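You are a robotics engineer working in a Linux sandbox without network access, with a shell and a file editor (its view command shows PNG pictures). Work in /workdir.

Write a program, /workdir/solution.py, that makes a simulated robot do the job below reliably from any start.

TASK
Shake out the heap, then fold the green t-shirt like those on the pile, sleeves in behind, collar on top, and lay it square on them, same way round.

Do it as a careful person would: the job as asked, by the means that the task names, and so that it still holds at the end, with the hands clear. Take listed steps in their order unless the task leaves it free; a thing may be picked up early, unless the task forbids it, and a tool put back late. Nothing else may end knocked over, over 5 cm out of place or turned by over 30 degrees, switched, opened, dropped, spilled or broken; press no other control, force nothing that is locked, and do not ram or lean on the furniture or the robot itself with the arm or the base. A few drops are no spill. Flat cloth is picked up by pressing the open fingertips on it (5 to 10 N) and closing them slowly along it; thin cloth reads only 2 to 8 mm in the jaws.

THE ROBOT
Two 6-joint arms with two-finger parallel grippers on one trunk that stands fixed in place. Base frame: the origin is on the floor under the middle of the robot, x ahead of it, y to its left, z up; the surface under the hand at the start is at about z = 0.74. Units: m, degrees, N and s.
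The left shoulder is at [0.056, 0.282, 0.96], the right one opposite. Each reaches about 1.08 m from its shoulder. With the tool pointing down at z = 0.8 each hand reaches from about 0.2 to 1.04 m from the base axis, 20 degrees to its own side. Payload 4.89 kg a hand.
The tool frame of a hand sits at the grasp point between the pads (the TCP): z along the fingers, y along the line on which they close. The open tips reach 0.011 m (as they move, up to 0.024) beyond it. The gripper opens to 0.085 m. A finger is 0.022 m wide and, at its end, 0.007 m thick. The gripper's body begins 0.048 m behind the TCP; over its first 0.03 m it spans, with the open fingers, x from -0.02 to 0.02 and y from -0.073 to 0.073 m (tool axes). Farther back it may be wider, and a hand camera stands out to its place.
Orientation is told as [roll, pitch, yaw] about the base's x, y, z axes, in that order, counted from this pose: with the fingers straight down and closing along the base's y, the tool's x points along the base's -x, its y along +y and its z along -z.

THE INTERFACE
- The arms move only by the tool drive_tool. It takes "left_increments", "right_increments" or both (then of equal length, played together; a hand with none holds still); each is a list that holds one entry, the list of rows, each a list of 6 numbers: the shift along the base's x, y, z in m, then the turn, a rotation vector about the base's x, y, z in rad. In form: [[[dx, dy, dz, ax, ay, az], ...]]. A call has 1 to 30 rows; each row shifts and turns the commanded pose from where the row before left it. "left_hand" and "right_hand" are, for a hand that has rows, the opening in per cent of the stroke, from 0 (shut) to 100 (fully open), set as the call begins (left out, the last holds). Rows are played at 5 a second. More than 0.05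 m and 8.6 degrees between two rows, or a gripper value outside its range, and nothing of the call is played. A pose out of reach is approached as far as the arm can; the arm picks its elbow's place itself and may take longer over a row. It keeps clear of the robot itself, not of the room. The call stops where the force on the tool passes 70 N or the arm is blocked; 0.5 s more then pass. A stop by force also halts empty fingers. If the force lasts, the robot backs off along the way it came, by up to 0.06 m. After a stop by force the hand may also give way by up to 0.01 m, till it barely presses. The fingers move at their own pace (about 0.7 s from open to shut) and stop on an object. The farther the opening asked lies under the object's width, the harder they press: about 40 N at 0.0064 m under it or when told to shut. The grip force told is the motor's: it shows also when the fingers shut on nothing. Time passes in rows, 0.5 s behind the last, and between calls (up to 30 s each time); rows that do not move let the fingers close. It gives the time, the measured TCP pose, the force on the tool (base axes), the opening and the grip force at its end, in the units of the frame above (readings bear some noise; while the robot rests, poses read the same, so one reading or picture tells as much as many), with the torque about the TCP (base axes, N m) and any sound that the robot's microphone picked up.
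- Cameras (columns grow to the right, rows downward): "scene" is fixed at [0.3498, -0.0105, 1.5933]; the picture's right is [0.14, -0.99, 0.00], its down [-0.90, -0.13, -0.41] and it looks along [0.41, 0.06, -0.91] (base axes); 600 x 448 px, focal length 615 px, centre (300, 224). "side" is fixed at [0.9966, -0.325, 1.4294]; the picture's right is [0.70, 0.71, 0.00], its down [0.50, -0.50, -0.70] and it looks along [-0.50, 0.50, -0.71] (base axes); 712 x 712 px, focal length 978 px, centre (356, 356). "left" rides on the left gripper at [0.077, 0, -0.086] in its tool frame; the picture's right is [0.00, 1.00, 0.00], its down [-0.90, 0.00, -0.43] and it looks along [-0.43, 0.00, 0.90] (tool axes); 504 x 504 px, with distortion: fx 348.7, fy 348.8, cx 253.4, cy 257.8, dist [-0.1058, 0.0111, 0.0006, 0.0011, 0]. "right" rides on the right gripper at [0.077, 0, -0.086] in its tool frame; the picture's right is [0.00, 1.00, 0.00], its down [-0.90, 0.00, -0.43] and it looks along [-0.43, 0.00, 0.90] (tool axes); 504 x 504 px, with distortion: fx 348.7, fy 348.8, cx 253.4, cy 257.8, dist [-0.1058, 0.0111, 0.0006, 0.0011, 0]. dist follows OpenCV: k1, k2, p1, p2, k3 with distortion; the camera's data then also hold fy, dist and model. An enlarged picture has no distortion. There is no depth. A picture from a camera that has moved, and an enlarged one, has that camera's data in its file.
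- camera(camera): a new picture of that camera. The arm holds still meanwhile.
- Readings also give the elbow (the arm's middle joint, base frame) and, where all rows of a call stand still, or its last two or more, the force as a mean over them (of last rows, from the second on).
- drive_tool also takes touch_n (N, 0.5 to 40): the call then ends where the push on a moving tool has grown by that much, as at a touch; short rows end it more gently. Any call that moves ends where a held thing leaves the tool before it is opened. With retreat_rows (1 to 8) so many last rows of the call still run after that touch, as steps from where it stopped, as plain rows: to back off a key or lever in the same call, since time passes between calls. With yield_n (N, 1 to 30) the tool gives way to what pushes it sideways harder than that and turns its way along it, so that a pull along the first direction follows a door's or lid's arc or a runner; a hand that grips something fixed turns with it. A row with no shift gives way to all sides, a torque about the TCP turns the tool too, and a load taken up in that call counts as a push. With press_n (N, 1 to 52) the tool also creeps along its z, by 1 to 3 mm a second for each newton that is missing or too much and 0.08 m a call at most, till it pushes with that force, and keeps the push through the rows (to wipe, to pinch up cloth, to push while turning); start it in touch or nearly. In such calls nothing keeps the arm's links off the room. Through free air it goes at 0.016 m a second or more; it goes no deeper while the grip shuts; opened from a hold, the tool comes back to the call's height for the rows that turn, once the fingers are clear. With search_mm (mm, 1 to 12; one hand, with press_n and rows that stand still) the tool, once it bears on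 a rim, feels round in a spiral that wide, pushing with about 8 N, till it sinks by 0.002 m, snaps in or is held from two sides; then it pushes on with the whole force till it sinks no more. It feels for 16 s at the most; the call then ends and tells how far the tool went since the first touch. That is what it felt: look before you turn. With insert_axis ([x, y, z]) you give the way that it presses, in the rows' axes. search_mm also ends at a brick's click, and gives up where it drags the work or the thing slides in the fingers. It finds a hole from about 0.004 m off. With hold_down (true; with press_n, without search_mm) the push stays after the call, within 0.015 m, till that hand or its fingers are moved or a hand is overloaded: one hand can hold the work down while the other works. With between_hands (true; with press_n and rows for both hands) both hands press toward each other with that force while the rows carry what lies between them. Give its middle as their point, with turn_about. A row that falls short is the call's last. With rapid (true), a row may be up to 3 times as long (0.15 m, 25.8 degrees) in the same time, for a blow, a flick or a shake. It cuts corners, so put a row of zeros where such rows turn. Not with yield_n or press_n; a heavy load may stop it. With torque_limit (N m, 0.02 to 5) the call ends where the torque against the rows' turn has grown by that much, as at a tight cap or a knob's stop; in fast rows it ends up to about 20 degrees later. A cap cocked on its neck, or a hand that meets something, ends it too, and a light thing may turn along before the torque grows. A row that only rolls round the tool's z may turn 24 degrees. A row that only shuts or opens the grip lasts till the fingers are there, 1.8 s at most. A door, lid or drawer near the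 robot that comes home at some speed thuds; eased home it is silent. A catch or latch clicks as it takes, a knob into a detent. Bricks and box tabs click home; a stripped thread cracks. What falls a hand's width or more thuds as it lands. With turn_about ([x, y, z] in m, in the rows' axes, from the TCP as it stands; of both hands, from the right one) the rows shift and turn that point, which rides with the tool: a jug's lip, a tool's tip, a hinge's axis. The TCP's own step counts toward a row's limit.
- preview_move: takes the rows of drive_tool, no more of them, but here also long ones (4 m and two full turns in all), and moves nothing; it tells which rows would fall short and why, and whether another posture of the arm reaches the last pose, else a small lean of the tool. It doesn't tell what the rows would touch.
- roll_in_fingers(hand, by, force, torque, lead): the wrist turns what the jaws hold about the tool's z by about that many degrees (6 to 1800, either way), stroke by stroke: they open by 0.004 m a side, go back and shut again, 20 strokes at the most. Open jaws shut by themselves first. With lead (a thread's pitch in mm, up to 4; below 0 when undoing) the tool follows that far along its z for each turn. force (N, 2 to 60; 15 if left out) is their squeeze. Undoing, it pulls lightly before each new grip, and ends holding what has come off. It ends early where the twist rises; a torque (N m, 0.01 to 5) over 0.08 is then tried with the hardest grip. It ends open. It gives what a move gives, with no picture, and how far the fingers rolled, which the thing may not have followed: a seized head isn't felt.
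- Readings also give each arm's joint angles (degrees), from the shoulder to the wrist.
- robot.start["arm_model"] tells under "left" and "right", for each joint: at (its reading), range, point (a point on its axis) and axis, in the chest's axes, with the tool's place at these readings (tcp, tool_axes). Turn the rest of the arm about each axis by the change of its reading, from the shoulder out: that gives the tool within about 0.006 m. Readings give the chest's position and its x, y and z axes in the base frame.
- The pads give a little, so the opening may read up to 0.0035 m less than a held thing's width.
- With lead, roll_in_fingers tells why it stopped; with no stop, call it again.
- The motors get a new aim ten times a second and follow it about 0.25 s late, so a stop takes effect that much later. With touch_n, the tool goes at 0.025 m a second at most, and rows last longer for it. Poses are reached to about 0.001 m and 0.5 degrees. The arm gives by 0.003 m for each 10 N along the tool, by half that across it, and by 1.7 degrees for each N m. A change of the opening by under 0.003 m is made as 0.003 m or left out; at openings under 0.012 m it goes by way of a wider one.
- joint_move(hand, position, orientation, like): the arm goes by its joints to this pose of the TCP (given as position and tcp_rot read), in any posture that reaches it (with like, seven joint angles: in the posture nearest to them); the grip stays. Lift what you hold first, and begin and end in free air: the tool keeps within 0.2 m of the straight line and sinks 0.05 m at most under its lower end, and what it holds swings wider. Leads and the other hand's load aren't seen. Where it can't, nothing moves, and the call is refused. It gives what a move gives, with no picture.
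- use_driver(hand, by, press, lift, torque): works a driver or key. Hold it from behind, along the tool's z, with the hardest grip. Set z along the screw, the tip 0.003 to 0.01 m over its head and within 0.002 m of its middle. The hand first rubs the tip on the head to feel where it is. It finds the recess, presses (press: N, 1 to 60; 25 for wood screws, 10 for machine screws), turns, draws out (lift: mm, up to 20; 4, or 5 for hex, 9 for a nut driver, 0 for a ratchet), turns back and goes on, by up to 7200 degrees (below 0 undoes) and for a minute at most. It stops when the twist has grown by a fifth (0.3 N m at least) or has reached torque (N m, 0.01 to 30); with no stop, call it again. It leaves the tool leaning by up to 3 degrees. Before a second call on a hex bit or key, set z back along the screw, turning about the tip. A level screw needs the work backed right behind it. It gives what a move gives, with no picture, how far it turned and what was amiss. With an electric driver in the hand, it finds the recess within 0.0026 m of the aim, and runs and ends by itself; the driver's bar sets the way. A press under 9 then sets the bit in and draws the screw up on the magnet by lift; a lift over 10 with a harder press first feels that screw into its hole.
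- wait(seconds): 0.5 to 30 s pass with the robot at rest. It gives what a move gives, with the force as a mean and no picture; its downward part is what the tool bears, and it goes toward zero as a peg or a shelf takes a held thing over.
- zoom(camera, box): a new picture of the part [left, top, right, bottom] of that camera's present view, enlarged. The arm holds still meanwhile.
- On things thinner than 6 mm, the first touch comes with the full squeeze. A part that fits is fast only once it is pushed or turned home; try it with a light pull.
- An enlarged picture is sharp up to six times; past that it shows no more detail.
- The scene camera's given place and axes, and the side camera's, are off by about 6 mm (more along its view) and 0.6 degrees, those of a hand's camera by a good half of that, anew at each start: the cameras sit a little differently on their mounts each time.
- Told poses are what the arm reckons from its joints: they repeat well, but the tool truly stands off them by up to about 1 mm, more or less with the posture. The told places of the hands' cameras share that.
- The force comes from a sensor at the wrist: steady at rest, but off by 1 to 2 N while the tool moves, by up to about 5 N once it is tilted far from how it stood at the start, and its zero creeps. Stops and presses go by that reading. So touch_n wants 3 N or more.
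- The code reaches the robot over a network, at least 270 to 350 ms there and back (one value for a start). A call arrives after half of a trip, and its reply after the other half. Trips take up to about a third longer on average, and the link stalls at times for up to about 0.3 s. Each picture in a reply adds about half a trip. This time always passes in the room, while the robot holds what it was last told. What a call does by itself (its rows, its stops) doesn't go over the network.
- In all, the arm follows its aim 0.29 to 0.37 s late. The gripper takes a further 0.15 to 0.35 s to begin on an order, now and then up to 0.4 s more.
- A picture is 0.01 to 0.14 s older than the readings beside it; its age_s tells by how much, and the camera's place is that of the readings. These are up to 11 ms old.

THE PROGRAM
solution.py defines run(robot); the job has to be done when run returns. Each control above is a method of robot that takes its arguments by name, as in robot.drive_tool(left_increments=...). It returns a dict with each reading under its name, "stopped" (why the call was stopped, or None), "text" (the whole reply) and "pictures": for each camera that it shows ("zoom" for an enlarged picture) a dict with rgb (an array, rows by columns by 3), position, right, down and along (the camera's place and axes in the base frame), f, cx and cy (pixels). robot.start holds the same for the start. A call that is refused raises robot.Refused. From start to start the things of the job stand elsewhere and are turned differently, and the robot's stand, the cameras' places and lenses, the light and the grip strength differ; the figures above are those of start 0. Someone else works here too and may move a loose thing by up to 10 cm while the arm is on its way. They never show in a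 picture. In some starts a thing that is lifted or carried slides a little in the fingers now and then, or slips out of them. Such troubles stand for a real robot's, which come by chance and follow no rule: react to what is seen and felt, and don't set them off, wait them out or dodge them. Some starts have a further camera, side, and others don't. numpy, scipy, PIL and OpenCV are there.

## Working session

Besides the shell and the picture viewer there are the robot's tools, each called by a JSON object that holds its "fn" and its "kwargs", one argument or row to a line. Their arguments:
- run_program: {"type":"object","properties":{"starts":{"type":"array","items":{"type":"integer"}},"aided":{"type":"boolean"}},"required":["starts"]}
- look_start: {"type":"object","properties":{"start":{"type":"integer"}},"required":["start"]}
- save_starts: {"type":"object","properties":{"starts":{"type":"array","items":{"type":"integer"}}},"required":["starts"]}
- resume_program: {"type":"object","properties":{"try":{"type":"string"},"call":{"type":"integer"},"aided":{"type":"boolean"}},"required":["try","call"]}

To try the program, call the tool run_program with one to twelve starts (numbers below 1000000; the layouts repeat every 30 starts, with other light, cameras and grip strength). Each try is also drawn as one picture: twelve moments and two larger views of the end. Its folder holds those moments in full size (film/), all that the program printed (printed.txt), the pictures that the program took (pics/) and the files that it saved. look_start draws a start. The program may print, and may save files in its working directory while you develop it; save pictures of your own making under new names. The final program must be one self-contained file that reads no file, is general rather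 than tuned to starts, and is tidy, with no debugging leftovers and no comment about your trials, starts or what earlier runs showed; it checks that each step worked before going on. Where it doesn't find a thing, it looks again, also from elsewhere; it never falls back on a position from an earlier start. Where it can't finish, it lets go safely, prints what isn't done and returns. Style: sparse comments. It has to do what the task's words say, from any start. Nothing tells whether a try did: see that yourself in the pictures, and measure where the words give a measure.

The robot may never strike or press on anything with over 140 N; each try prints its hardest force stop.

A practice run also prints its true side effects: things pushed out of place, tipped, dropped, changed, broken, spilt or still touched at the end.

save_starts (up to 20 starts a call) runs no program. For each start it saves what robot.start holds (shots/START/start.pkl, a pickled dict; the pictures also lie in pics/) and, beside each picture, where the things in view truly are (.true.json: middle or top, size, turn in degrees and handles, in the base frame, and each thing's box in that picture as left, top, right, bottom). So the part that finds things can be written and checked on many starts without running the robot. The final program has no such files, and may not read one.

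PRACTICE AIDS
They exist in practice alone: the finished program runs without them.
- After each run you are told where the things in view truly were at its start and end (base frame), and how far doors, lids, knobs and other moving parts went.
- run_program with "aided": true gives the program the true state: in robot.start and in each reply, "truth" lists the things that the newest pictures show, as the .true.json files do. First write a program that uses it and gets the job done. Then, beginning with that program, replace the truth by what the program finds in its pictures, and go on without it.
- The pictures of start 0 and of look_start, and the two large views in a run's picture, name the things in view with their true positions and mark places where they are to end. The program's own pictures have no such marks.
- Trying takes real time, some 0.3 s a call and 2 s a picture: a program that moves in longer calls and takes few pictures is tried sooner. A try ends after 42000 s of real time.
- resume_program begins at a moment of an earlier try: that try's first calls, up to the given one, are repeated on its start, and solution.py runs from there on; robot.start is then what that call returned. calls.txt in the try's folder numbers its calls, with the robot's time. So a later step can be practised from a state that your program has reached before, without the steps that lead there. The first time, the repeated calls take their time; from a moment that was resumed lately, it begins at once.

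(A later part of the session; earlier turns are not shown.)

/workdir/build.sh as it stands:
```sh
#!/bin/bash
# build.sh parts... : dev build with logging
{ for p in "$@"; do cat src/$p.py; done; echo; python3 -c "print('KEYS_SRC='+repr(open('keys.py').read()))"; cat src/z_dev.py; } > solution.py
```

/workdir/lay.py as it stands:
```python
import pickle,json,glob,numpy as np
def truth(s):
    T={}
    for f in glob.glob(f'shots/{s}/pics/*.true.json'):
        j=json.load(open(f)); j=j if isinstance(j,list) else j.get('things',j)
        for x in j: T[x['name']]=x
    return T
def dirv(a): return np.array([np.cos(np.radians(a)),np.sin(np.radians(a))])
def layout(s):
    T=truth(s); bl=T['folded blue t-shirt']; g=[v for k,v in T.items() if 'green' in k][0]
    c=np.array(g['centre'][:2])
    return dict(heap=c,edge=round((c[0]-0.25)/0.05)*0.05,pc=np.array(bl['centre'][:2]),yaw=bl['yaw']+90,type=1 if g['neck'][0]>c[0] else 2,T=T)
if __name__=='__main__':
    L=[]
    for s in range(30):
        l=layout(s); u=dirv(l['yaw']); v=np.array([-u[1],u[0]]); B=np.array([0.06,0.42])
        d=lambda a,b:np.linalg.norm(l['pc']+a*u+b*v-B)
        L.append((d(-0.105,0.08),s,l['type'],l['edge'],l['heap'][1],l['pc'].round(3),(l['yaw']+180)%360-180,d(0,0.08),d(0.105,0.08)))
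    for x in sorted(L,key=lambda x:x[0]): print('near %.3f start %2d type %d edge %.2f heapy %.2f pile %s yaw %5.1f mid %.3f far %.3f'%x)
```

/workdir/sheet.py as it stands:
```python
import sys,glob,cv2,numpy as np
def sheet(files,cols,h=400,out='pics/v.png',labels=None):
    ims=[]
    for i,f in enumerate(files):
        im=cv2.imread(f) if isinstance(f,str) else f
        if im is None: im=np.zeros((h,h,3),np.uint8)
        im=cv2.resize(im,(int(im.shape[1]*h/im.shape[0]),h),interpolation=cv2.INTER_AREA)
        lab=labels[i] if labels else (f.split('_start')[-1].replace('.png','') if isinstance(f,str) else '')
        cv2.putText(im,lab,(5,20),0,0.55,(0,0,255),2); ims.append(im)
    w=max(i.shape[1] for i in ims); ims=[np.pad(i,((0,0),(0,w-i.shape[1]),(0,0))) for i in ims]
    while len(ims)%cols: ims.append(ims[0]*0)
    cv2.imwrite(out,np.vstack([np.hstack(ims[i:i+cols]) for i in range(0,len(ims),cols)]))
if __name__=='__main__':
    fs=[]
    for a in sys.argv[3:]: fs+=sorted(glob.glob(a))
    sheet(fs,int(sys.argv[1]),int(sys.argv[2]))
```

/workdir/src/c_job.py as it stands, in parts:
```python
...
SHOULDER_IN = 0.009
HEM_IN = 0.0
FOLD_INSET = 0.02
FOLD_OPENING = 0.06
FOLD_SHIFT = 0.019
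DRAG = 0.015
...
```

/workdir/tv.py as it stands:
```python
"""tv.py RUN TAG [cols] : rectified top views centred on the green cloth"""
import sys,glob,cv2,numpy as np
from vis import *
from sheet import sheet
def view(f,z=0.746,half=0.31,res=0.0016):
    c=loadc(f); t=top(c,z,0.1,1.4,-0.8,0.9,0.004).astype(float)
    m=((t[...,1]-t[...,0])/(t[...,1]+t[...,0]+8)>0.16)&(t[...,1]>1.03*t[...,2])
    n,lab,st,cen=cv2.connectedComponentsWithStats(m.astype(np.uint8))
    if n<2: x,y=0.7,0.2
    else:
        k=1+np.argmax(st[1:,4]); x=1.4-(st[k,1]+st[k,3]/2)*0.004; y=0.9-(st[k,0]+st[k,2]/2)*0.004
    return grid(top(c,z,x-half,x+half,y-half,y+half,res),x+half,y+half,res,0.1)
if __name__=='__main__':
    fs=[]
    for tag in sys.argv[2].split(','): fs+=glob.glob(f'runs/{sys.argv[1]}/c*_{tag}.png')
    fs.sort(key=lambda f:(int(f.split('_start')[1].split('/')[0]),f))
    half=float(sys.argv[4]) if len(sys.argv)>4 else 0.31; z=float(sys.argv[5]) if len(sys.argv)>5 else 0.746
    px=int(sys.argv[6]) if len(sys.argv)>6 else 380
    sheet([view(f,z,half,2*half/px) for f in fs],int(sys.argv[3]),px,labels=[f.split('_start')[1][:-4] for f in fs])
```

View /workdir/pics/v.png

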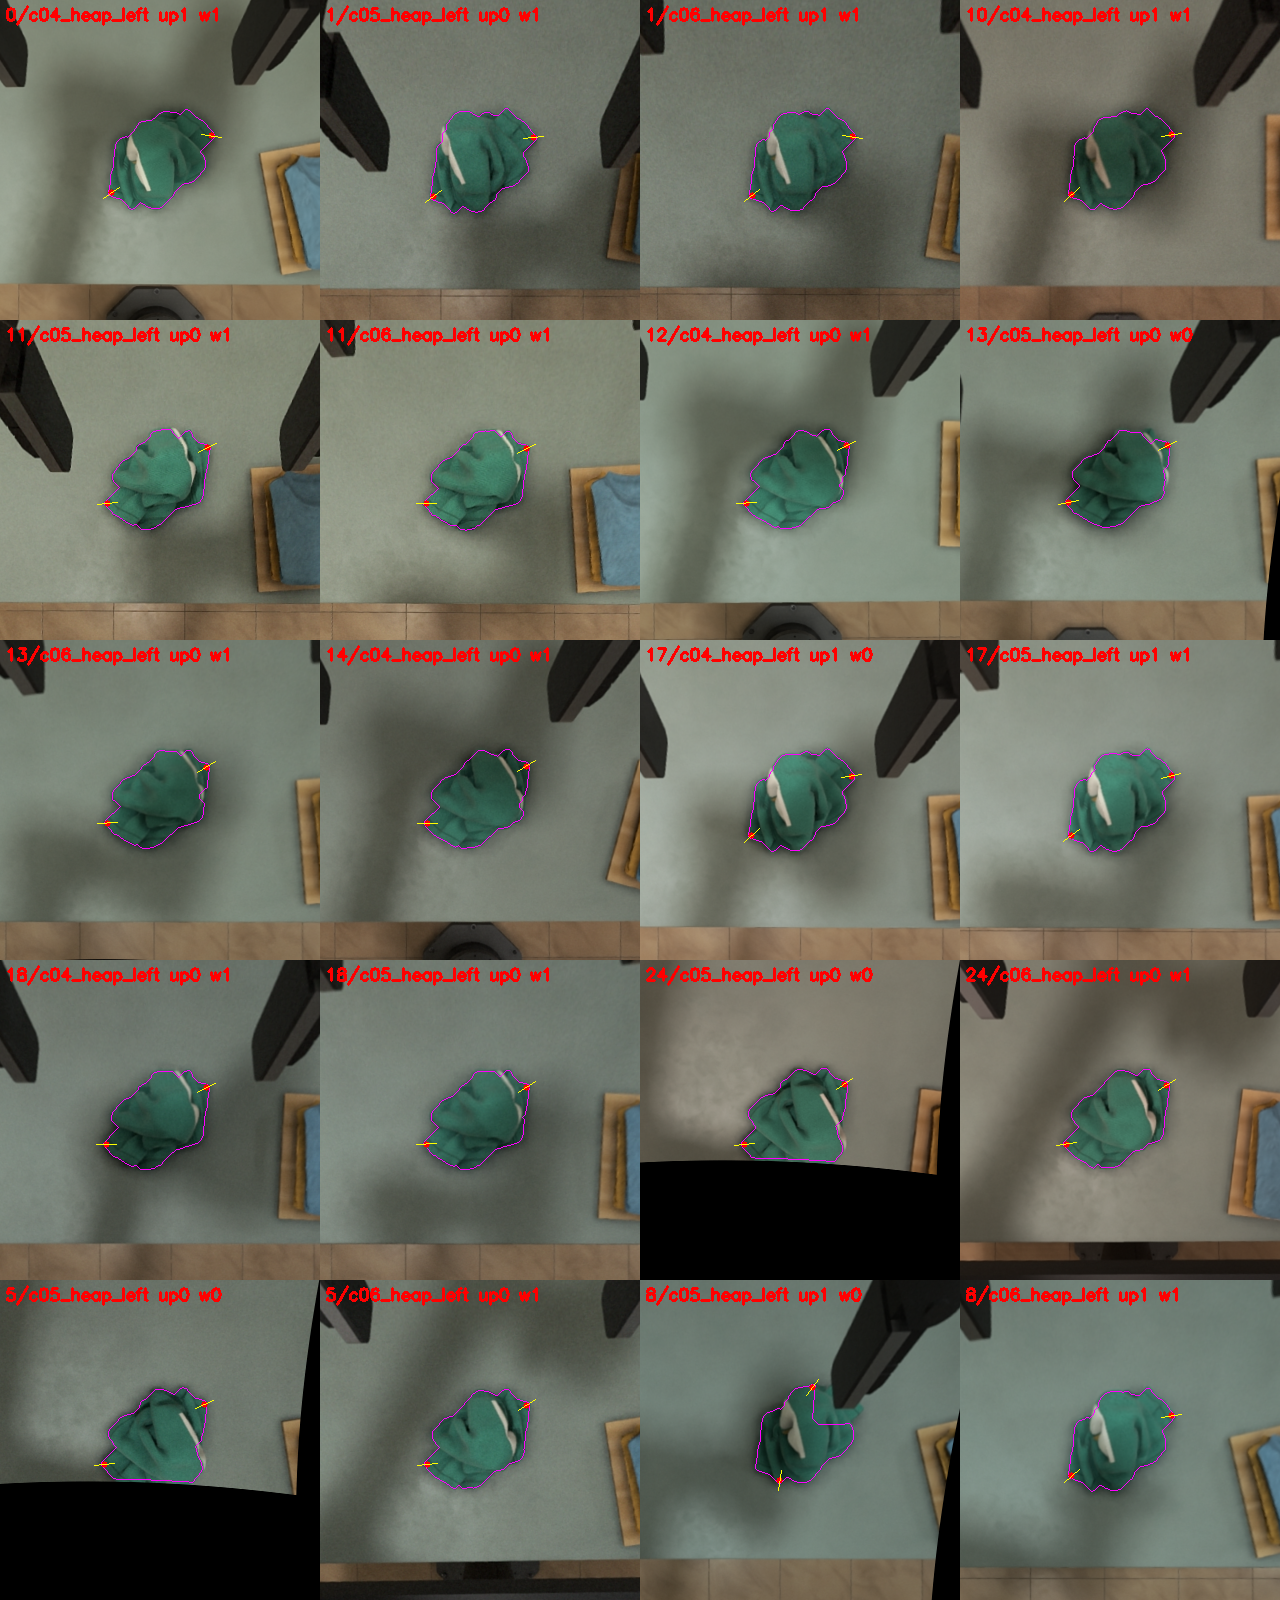

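```bash
cd /workdir && cat > src/v_var.py <<'E'

DEFAULTS=dict(FAULTS={},SHOULDER_IN=SHOULDER_IN,HEM_IN=HEM_IN,FOLD_INSET=FOLD_INSET,FOLD_OPENING=FOLD_OPENING,FOLD_SHIFT=FOLD_SHIFT,DRAG=DRAG)
VAR={2:{},4:dict(SHOULDER_IN=0.013,HEM_IN=-0.002),3:dict(SHOULDER_IN=0.009,HEM_IN=0.004),7:{},9:dict(SHOULDER_IN=0.013,HEM_IN=-0.002),15:dict(SHOULDER_IN=0.009,HEM_IN=0.004),
     16:{},20:dict(SHOULDER_IN=0.013,HEM_IN=0.002),6:{},19:dict(DRAG=0.04),26:dict(DRAG=0.04,SHOULDER_IN=0.013,HEM_IN=0.002),28:dict(DRAG=0.025,SHOULDER_IN=0.013,HEM_IN=0.002)}
E
./build.sh a_arm b_see c_job v_var && OMP_NUM_THREADS=1 python3 dry4.py 19 26
```

```text
19 t 115 calls 71 cpu 5.3 up.flat.half.strip.done  [] ['FLAW None size [-5. -2.] edges [-2. -4. -3.  2.]', 'PRINT undone: None']
26 t 115 calls 71 cpu 5.2 up.flat.half.strip.done  [] ['FLAW None size [-4. -8.] edges [-1. -7. -3. -1.]', 'PRINT undone: None']
```

{"fn": "run_program", "kwargs": {
  "starts": [2,3,4,6,7,9,15,16,19,20,26,28],
  "aided": true
}}

```text
start 2: the program ran to its end; ended at 668 s after 284 calls; force stops 0; side effects: none; picture: runs/013_start2/film.png
truly, at the start (base frame, m): green t-shirt middle [0.703, -0.021, 0.772], its own corners (two of the hem, then the upper outer ends) [[0.624, -0.025, 0.741], [0.696, -0.016, 0.741], [0.752, -0.119, 0.741], [0.648, 0.056, 0.741]], the middle of its top edge [0.787, -0.043, 0.745], 21% lying open; folded blue t-shirt middle [0.618, -0.389, 0.779], turned -72.0 degrees; folded yellow t-shirt middle [0.627, -0.378, 0.758], turned -75.0 degrees; linen board middle [0.621, -0.383, 0.744], turned -73.0 degrees
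truly, at the end (base frame, m): green t-shirt middle [0.612, -0.386, 0.808], its own corners (two of the hem, then the upper outer ends) [[0.694, -0.286, 0.798], [0.708, -0.392, 0.792], [0.676, -0.398, 0.814], [0.652, -0.369, 0.806]], the middle of its top edge [0.704, -0.352, 0.793], 25% lying open; folded blue t-shirt middle [0.618, -0.389, 0.779], turned -72.0 degrees; folded yellow t-shirt middle [0.627, -0.378, 0.758], turned -75.0 degrees; linen board middle [0.621, -0.383, 0.744], turned -73.0 degrees
Trying again: the cloth slipped out of the fingers
Trying again: the cloth slipped out of the fingers
undone: None

start 3: the program ran to its end; ended at 195 s after 91 calls; force stops 0; side effects: none; picture: runs/013_start3/film.png
truly, at the start (base frame, m): green t-shirt middle [0.853, 0.179, 0.772], its own corners (two of the hem, then the upper outer ends) [[0.774, 0.175, 0.741], [0.846, 0.184, 0.741], [0.902, 0.081, 0.741], [0.798, 0.256, 0.741]], the middle of its top edge [0.937, 0.157, 0.745], 21% lying open; folded blue t-shirt middle [0.815, -0.235, 0.779], turned -89.0 degrees; folded yellow t-shirt middle [0.825, -0.231, 0.758], turned -91.0 degrees; linen board middle [0.82, -0.23, 0.744], turned -90.0 degrees
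truly, at the end (base frame, m): green t-shirt middle [0.808, -0.232, 0.81], its own corners (two of the hem, then the upper outer ends) [[0.88, -0.212, 0.8], [0.897, -0.31, 0.801], [0.829, -0.22, 0.815], [0.827, -0.212, 0.808]], the middle of its top edge [0.899, -0.246, 0.792], 24% lying open; folded blue t-shirt middle [0.815, -0.235, 0.779], turned -89.0 degrees; folded yellow t-shirt middle [0.825, -0.231, 0.758], turned -91.0 degrees; linen board middle [0.82, -0.23, 0.744], turned -90.0 degrees
undone: None

start 4: the program ran to its end; ended at 155 s after 69 calls; force stops 0; side effects: none; picture: runs/013_start4/film.png
truly, at the start (base frame, m): green t-shirt middle [0.697, 0.061, 0.772], its own corners (two of the hem, then the upper outer ends) [[0.776, 0.065, 0.741], [0.704, 0.056, 0.741], [0.648, 0.159, 0.741], [0.752, -0.016, 0.741]], the middle of its top edge [0.613, 0.083, 0.745], 20% lying open; folded blue t-shirt middle [0.655, -0.331, 0.779], turned -86.0 degrees; folded yellow t-shirt middle [0.667, -0.324, 0.758], turned -89.0 degrees; linen board middle [0.66, -0.326, 0.744], turned -87.0 degrees
truly, at the end (base frame, m): green t-shirt middle [0.649, -0.324, 0.809], its own corners (two of the hem, then the upper outer ends) [[0.711, -0.212, 0.766], [0.718, -0.354, 0.795], [0.713, -0.365, 0.802], [0.695, -0.328, 0.807]], the middle of its top edge [0.754, -0.324, 0.791], 25% lying open; folded blue t-shirt middle [0.655, -0.331, 0.779], turned -86.0 degrees; folded yellow t-shirt middle [0.667, -0.324, 0.758], turned -89.0 degrees; linen board middle [0.66, -0.326, 0.744], turned -87.0 degrees
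undone: None

start 6: the program ran to its end; ended at 157 s after 75 calls; force stops 0; side effects: none; picture: runs/013_start6/film.png
truly, at the start (base frame, m): green t-shirt middle [0.447, 0.011, 0.772], its own corners (two of the hem, then the upper outer ends) [[0.526, 0.015, 0.741], [0.454, 0.006, 0.741], [0.398, 0.109, 0.741], [0.502, -0.066, 0.741]], the middle of its top edge [0.363, 0.033, 0.745], 20% lying open; folded blue t-shirt middle [0.379, -0.38, 0.779], turned -100.0 degrees; folded yellow t-shirt middle [0.389, -0.382, 0.758], turned -103.0 degrees; linen board middle [0.385, -0.376, 0.744], turned -102.0 degrees
truly, at the end (base frame, m): green t-shirt middle [0.363, -0.381, 0.804], its own corners (two of the hem, then the upper outer ends) [[0.468, -0.337, 0.799], [0.45, -0.476, 0.8], [0.418, -0.385, 0.794], [0.407, -0.36, 0.796]], the middle of its top edge [0.471, -0.393, 0.791], 29% lying open; folded blue t-shirt middle [0.379, -0.38, 0.779], turned -100.0 degrees; folded yellow t-shirt middle [0.389, -0.382, 0.758], turned -103.0 degrees; linen board middle [0.385, -0.376, 0.744], turned -102.0 degrees
undone: None

start 7: the program ran to its end; ended at 160 s after 71 calls; force stops 0; side effects: none; picture: runs/013_start7/film.png
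truly, at the start (base frame, m): green t-shirt middle [0.697, 0.061, 0.772], its own corners (two of the hem, then the upper outer ends) [[0.776, 0.065, 0.741], [0.704, 0.056, 0.741], [0.648, 0.159, 0.741], [0.752, -0.016, 0.741]], the middle of its top edge [0.613, 0.083, 0.745], 20% lying open; folded blue t-shirt middle [0.596, -0.333, 0.779], turned -85.0 degrees; folded yellow t-shirt middle [0.608, -0.326, 0.758], turned -88.0 degrees; linen board middle [0.601, -0.328, 0.744], turned -87.0 degrees
truly, at the end (base frame, m): green t-shirt middle [0.595, -0.342, 0.805], its own corners (two of the hem, then the upper outer ends) [[0.706, -0.299, 0.797], [0.709, -0.362, 0.806], [0.643, -0.391, 0.799], [0.619, -0.347, 0.799]], the middle of its top edge [0.698, -0.333, 0.804], 25% lying open; folded blue t-shirt middle [0.596, -0.333, 0.779], turned -85.0 degrees; folded yellow t-shirt middle [0.608, -0.326, 0.758], turned -88.0 degrees; linen board middle [0.601, -0.328, 0.744], turned -87.0 degrees
undone: None

start 9: the program ran to its end; ended at 146 s after 69 calls; force stops 0; side effects: none; picture: runs/013_start9/film.png
truly, at the start (base frame, m): green t-shirt middle [0.697, 0.061, 0.772], its own corners (two of the hem, then the upper outer ends) [[0.776, 0.065, 0.741], [0.704, 0.056, 0.741], [0.648, 0.159, 0.741], [0.752, -0.016, 0.741]], the middle of its top edge [0.613, 0.083, 0.745], 20% lying open; folded blue t-shirt middle [0.615, -0.289, 0.779], turned -76.0 degrees; folded yellow t-shirt middle [0.625, -0.277, 0.758], turned -78.0 degrees; linen board middle [0.619, -0.284, 0.744], turned -77.0 degrees
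truly, at the end (base frame, m): green t-shirt middle [0.613, -0.28, 0.807], its own corners (two of the hem, then the upper outer ends) [[0.702, -0.195, 0.793], [0.718, -0.297, 0.795], [0.663, -0.265, 0.805], [0.653, -0.256, 0.812]], the middle of its top edge [0.71, -0.261, 0.791], 26% lying open; folded blue t-shirt middle [0.615, -0.289, 0.779], turned -76.0 degrees; folded yellow t-shirt middle [0.625, -0.277, 0.758], turned -78.0 degrees; linen board middle [0.619, -0.284, 0.744], turned -77.0 degrees
undone: None

start 15: the program ran to its end; ended at 144 s after 69 calls; force stops 0; side effects: none; picture: runs/013_start15/film.png
truly, at the start (base frame, m): green t-shirt middle [0.697, 0.061, 0.772], its own corners (two of the hem, then the upper outer ends) [[0.776, 0.066, 0.741], [0.704, 0.057, 0.741], [0.648, 0.159, 0.741], [0.752, -0.016, 0.741]], the middle of its top edge [0.613, 0.083, 0.745], 20% lying open; folded blue t-shirt middle [0.665, -0.332, 0.779], turned -94.0 degrees; folded yellow t-shirt middle [0.675, -0.332, 0.758], turned -96.0 degrees; linen board middle [0.671, -0.328, 0.744], turned -95.0 degrees
truly, at the end (base frame, m): green t-shirt middle [0.663, -0.345, 0.804], its own corners (two of the hem, then the upper outer ends) [[0.772, -0.325, 0.8], [0.764, -0.362, 0.807], [0.696, -0.372, 0.814], [0.712, -0.353, 0.807]], the middle of its top edge [0.768, -0.348, 0.805], 26% lying open; folded blue t-shirt middle [0.665, -0.332, 0.779], turned -94.0 degrees; folded yellow t-shirt middle [0.675, -0.332, 0.758], turned -96.0 degrees; linen board middle [0.671, -0.328, 0.744], turned -95.0 degrees
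undone: None

start 16: the program ran to its end; ended at 144 s after 73 calls; force stops 0; side effects: none; picture: runs/013_start16/film.png
truly, at the start (base frame, m): green t-shirt middle [0.847, 0.161, 0.772], its own corners (two of the hem, then the upper outer ends) [[0.926, 0.166, 0.741], [0.854, 0.157, 0.741], [0.798, 0.259, 0.741], [0.902, 0.084, 0.741]], the middle of its top edge [0.763, 0.183, 0.745], 20% lying open; folded blue t-shirt middle [0.755, -0.159, 0.779], turned -82.0 degrees; folded yellow t-shirt middle [0.766, -0.148, 0.758], turned -84.0 degrees; linen board middle [0.759, -0.153, 0.744], turned -83.0 degrees
truly, at the end (base frame, m): green t-shirt middle [0.746, -0.161, 0.807], its own corners (two of the hem, then the upper outer ends) [[0.844, -0.101, 0.803], [0.85, -0.179, 0.81], [0.783, -0.132, 0.802], [0.775, -0.096, 0.798]], the middle of its top edge [0.849, -0.156, 0.802], 26% lying open; folded blue t-shirt middle [0.755, -0.159, 0.779], turned -82.0 degrees; folded yellow t-shirt middle [0.766, -0.148, 0.758], turned -84.0 degrees; linen board middle [0.759, -0.153, 0.744], turned -83.0 degrees
undone: None

start 19: the program ran to its end; ended at 153 s after 73 calls; force stops 0; side effects: none; picture: runs/013_start19/film.png
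truly, at the start (base frame, m): green t-shirt middle [0.447, 0.011, 0.772], its own corners (two of the hem, then the upper outer ends) [[0.526, 0.015, 0.741], [0.454, 0.006, 0.741], [0.398, 0.109, 0.741], [0.502, -0.066, 0.741]], the middle of its top edge [0.363, 0.033, 0.745], 20% lying open; folded blue t-shirt middle [0.368, -0.368, 0.779], turned -87.0 degrees; folded yellow t-shirt middle [0.379, -0.362, 0.758], turned -90.0 degrees; linen board middle [0.373, -0.363, 0.744], turned -89.0 degrees
truly, at the end (base frame, m): green t-shirt middle [0.355, -0.371, 0.806], its own corners (two of the hem, then the upper outer ends) [[0.451, -0.312, 0.798], [0.473, -0.419, 0.8], [0.395, -0.394, 0.806], [0.398, -0.36, 0.796]], the middle of its top edge [0.461, -0.371, 0.796], 25% lying open; folded blue t-shirt middle [0.368, -0.368, 0.779], turned -87.0 degrees; folded yellow t-shirt middle [0.379, -0.362, 0.758], turned -90.0 degrees; linen board middle [0.373, -0.363, 0.744], turned -89.0 degrees
undone: None

start 20: the program ran to its end; ended at 182 s after 86 calls; force stops 0; side effects: none; picture: runs/013_start20/film.png
truly, at the start (base frame, m): green t-shirt middle [0.803, 0.129, 0.772], its own corners (two of the hem, then the upper outer ends) [[0.724, 0.125, 0.741], [0.796, 0.134, 0.741], [0.852, 0.031, 0.741], [0.748, 0.206, 0.741]], the middle of its top edge [0.887, 0.107, 0.745], 21% lying open; folded blue t-shirt middle [0.728, -0.282, 0.779], turned -99.0 degrees; folded yellow t-shirt middle [0.738, -0.285, 0.758], turned -101.0 degrees; linen board middle [0.734, -0.278, 0.744], turned -100.0 degrees
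truly, at the end (base frame, m): green t-shirt middle [0.727, -0.287, 0.808], its own corners (two of the hem, then the upper outer ends) [[0.816, -0.286, 0.801], [0.794, -0.335, 0.81], [0.779, -0.31, 0.804], [0.771, -0.287, 0.794]], the middle of its top edge [0.825, -0.301, 0.792], 24% lying open; folded blue t-shirt middle [0.728, -0.282, 0.779], turned -99.0 degrees; folded yellow t-shirt middle [0.738, -0.285, 0.758], turned -101.0 degrees; linen board middle [0.734, -0.278, 0.744], turned -100.0 degrees
undone: None

start 26: the program ran to its end; ended at 166 s after 75 calls; force stops 0; side effects: none; picture: runs/013_start26/film.png
truly, at the start (base frame, m): green t-shirt middle [0.447, 0.011, 0.772], its own corners (two of the hem, then the upper outer ends) [[0.526, 0.016, 0.741], [0.454, 0.007, 0.741], [0.398, 0.109, 0.741], [0.502, -0.066, 0.741]], the middle of its top edge [0.363, 0.033, 0.745], 20% lying open; folded blue t-shirt middle [0.415, -0.385, 0.779], turned -89.0 degrees; folded yellow t-shirt middle [0.425, -0.38, 0.758], turned -91.0 degrees; linen board middle [0.42, -0.38, 0.744], turned -90.0 degrees
truly, at the end (base frame, m): green t-shirt middle [0.402, -0.382, 0.805], its own corners (two of the hem, then the upper outer ends) [[0.496, -0.321, 0.794], [0.511, -0.423, 0.802], [0.45, -0.401, 0.795], [0.457, -0.379, 0.795]], the middle of its top edge [0.51, -0.366, 0.795], 26% lying open; folded blue t-shirt middle [0.415, -0.385, 0.779], turned -89.0 degrees; folded yellow t-shirt middle [0.425, -0.38, 0.758], turned -91.0 degrees; linen board middle [0.42, -0.38, 0.744], turned -90.0 degrees
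undone: None

start 28: the program ran to its end; ended at 148 s after 73 calls; force stops 0; side effects: none; picture: runs/013_start28/film.png
truly, at the start (base frame, m): green t-shirt middle [0.447, 0.011, 0.772], its own corners (two of the hem, then the upper outer ends) [[0.526, 0.016, 0.741], [0.454, 0.007, 0.741], [0.398, 0.109, 0.741], [0.502, -0.066, 0.741]], the middle of its top edge [0.363, 0.033, 0.745], 20% lying open; folded blue t-shirt middle [0.415, -0.385, 0.779], turned -89.0 degrees; folded yellow t-shirt middle [0.425, -0.38, 0.758], turned -91.0 degrees; linen board middle [0.42, -0.38, 0.744], turned -90.0 degrees
truly, at the end (base frame, m): green t-shirt middle [0.411, -0.394, 0.805], its own corners (two of the hem, then the upper outer ends) [[0.511, -0.319, 0.803], [0.521, -0.45, 0.805], [0.459, -0.385, 0.797], [0.457, -0.397, 0.807]], the middle of its top edge [0.518, -0.407, 0.799], 27% lying open; folded blue t-shirt middle [0.415, -0.385, 0.779], turned -89.0 degrees; folded yellow t-shirt middle [0.425, -0.38, 0.758], turned -91.0 degrees; linen board middle [0.42, -0.38, 0.744], turned -90.0 degrees
undone: None
```

```bash
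cd /workdir && OMP_NUM_THREADS=1 python3 meas.py '013_*' && grep -h FLAW runs/013_*/log.txt
```

```text
  2 far -4 near -13 left -3 right +3 | L 212 W 189 | widths 185 180 165 148 | top 0.842 open 0.25 neck [93  9] corners [(-99, 69), (-103, -79), (89, -81), (100, 96)]
  3 far -20 near -14 left -2 right +5 | L 195 W 192 | widths 191 180 166 157 | top 0.837 open 0.24 neck [ 84 -12] corners [(-96, -67), (63, -106), (95, 85), (-92, 85)]
  4 far -13 near -8 left +18 right -6 | L 208 W 201 | widths 154 201 169 144 | top 0.845 open 0.25 neck [99  0] corners [(-96, 68), (-101, -68), (104, -64), (73, 123)]
  6 far -14 near +6 left -1 right +20 | L 221 W 208 | widths 208 197 184 179 | top 0.827 open 0.29 neck [93  3] corners [(-112, -87), (75, -112), (72, 99), (-114, 86)]
  7 far +4 near -16 left -11 right +5 | L 217 W 183 | widths 182 176 162 19 | top 0.833 open 0.25 neck [102  -9] corners [(-95, 69), (-101, -77), (104, -97), (107, 74)]
  9 far -8 near -15 left +17 right -13 | L 206 W 193 | widths 191 188 170 154 | top 0.834 open 0.26 neck [99  4] corners [(-101, 71), (-96, -77), (100, -77), (92, 107)]
 15 far +2 near -13 left -25 right +18 | L 218 W 182 | widths 181 177 171 166 | top 0.829 open 0.26 neck [104  -9] corners [(-105, 61), (-92, -103), (94, -102), (103, 69)]
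 16 far -6 near -1 left -8 right +3 | L 222 W 184 | widths 181 184 181 169 | top 0.835 open 0.26 neck [ 94 -10] corners [(-104, 84), (-99, -88), (92, -90), (93, 85)]
 19 far -8 near -5 left -4 right +5 | L 216 W 190 | widths 189 186 171 164 | top 0.834 open 0.25 neck [93 -8] corners [(-105, 82), (-103, -76), (93, -84), (78, 94)]
 20 far +1 near -14 left -11 right +8 | L 216 W 186 | widths 186 179 165 149 | top 0.837 open 0.24 neck [99 -4] corners [(-97, -76), (99, -90), (97, 82), (-97, 72)]
 26 far +0 near +1 left +18 right -4 | L 230 W 203 | widths 193 199 177 160 | top 0.834 open 0.26 neck [95 17] corners [(-114, 66), (-100, -84), (100, -58), (50, 122)]
 28 far -3 near -13 left -5 right +8 | L 213 W 192 | widths 192 182 174 164 | top 0.830 open 0.27 neck [103 -24] corners [(-97, 74), (-100, -86), (99, -100), (80, 93)]
FLAW None size [-4.  4.] edges [  5. -10.  -9.  14.]
FLAW None size [-2.  2.] edges [ 0. -1. -2.  3.]
FLAW None size [-5.  6.] edges [-1. -3. -4.  9.]
FLAW None size [-7.  6.] edges [-1. -0. -6.  6.]
FLAW None size [-5.  3.] edges [ 4. -7. -9. 10.]
FLAW None size [ 1. 16.] edges [ 3. 21. -2. -5.]
FLAW None size [-6. 12.] edges [ 3. -1. -9. 14.]
FLAW None size [-20.  12.] edges [ -9.   1. -11.  11.]
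FLAW None size [-5. 18.] edges [ 3. 22. -8. -4.]
FLAW None size [-2. 21.] edges [-7.  1.  5. 20.]
FLAW None size [-9.  1.] edges [  7.  -6. -16.   7.]
FLAW None size [-7. 13.] edges [  3.  18. -10.  -5.]
```

View /workdir/pics/v.png

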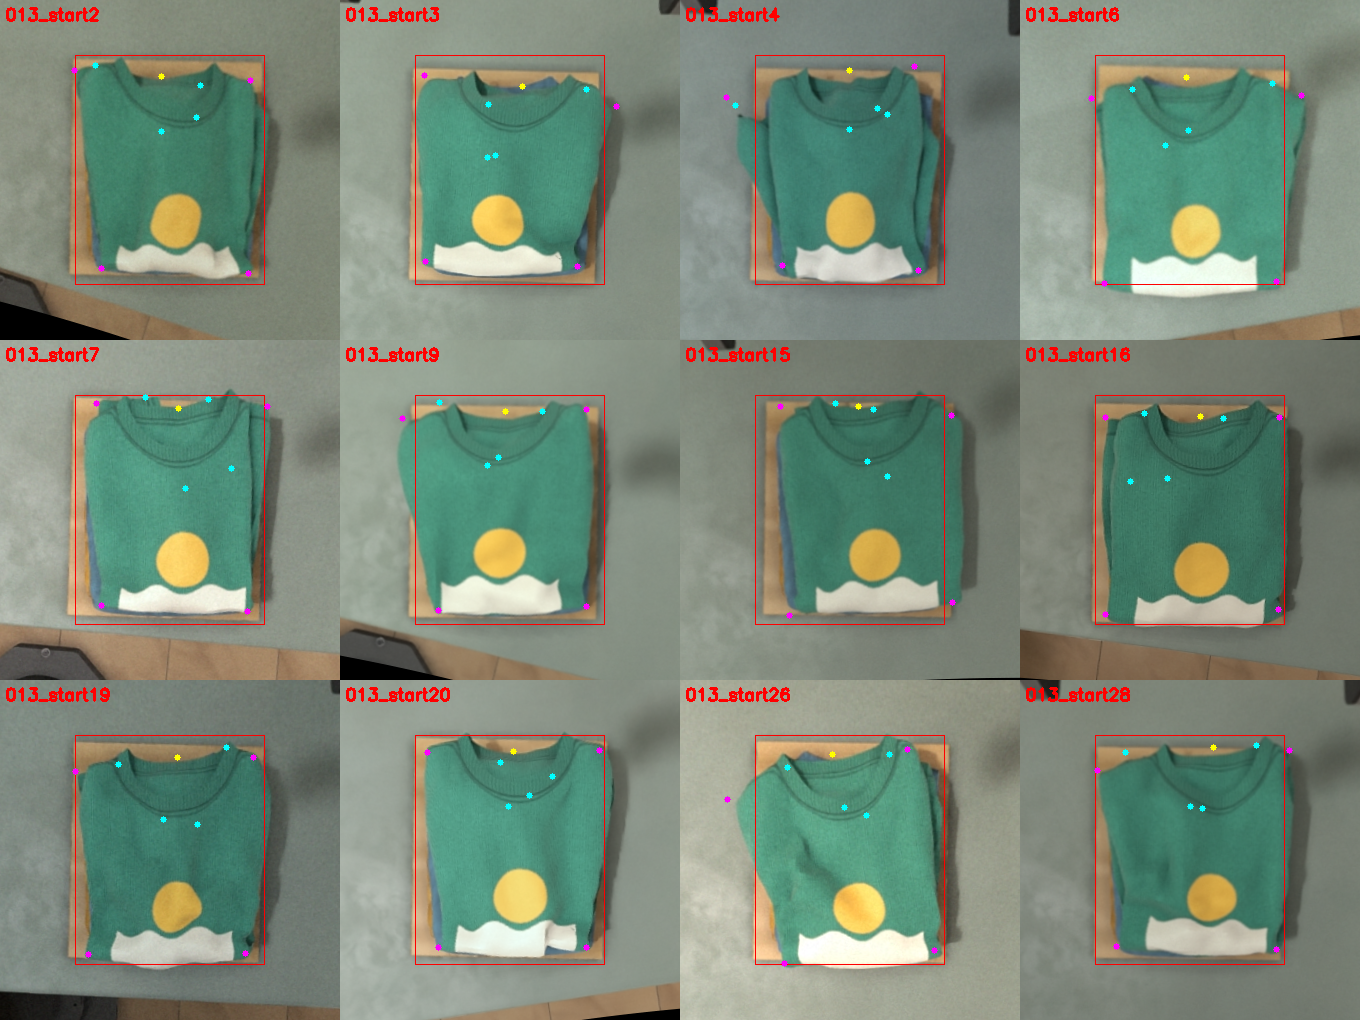

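```bash
cd /workdir && grep -E "cam |PRINT" runs/013_start2/log.txt | grep -v pinch | cut -c1-100; OMP_NUM_THREADS=1 python3 tv.py '013_start2' heap_left,lay_left,flat_left,half_left,strip_left,mishap_left 5 0.36 0.746 300
```

```text
2 cam c01_survey_right 
4 cam c02_survey_right 
6 cam c03_survey_right 
8 cam c04_heap_left 
10 cam c05_heap_left 
23 cam c08_lay_left 
PRINT Trying again: the cloth slipped out of the fingers
37 cam c11_mishap_left 
51 cam c14_lay_left 
64 cam c17_lay_left 
66 cam c18_lay_left 
77 cam c21_flat_left 
87 cam c24_half_left 
97 cam c27_strip_left 
111 cam c30_lay_left 
125 cam c33_lay_left 
139 cam c36_lay_left 
152 cam c39_lay_left 
166 cam c42_lay_left 
179 cam c45_lay_left 
PRINT Trying again: the cloth slipped out of the fingers
193 cam c48_mishap_left 
207 cam c51_lay_left 
220 cam c54_lay_left 
233 cam c57_lay_left 
244 cam c60_flat_left 
254 cam c63_half_left 
264 cam c66_strip_left 
266 cam c67_stack_right 
280 cam c70__right 
PRINT undone: None
282 cam c71_top_right 
284 cam c72_low_right 
```

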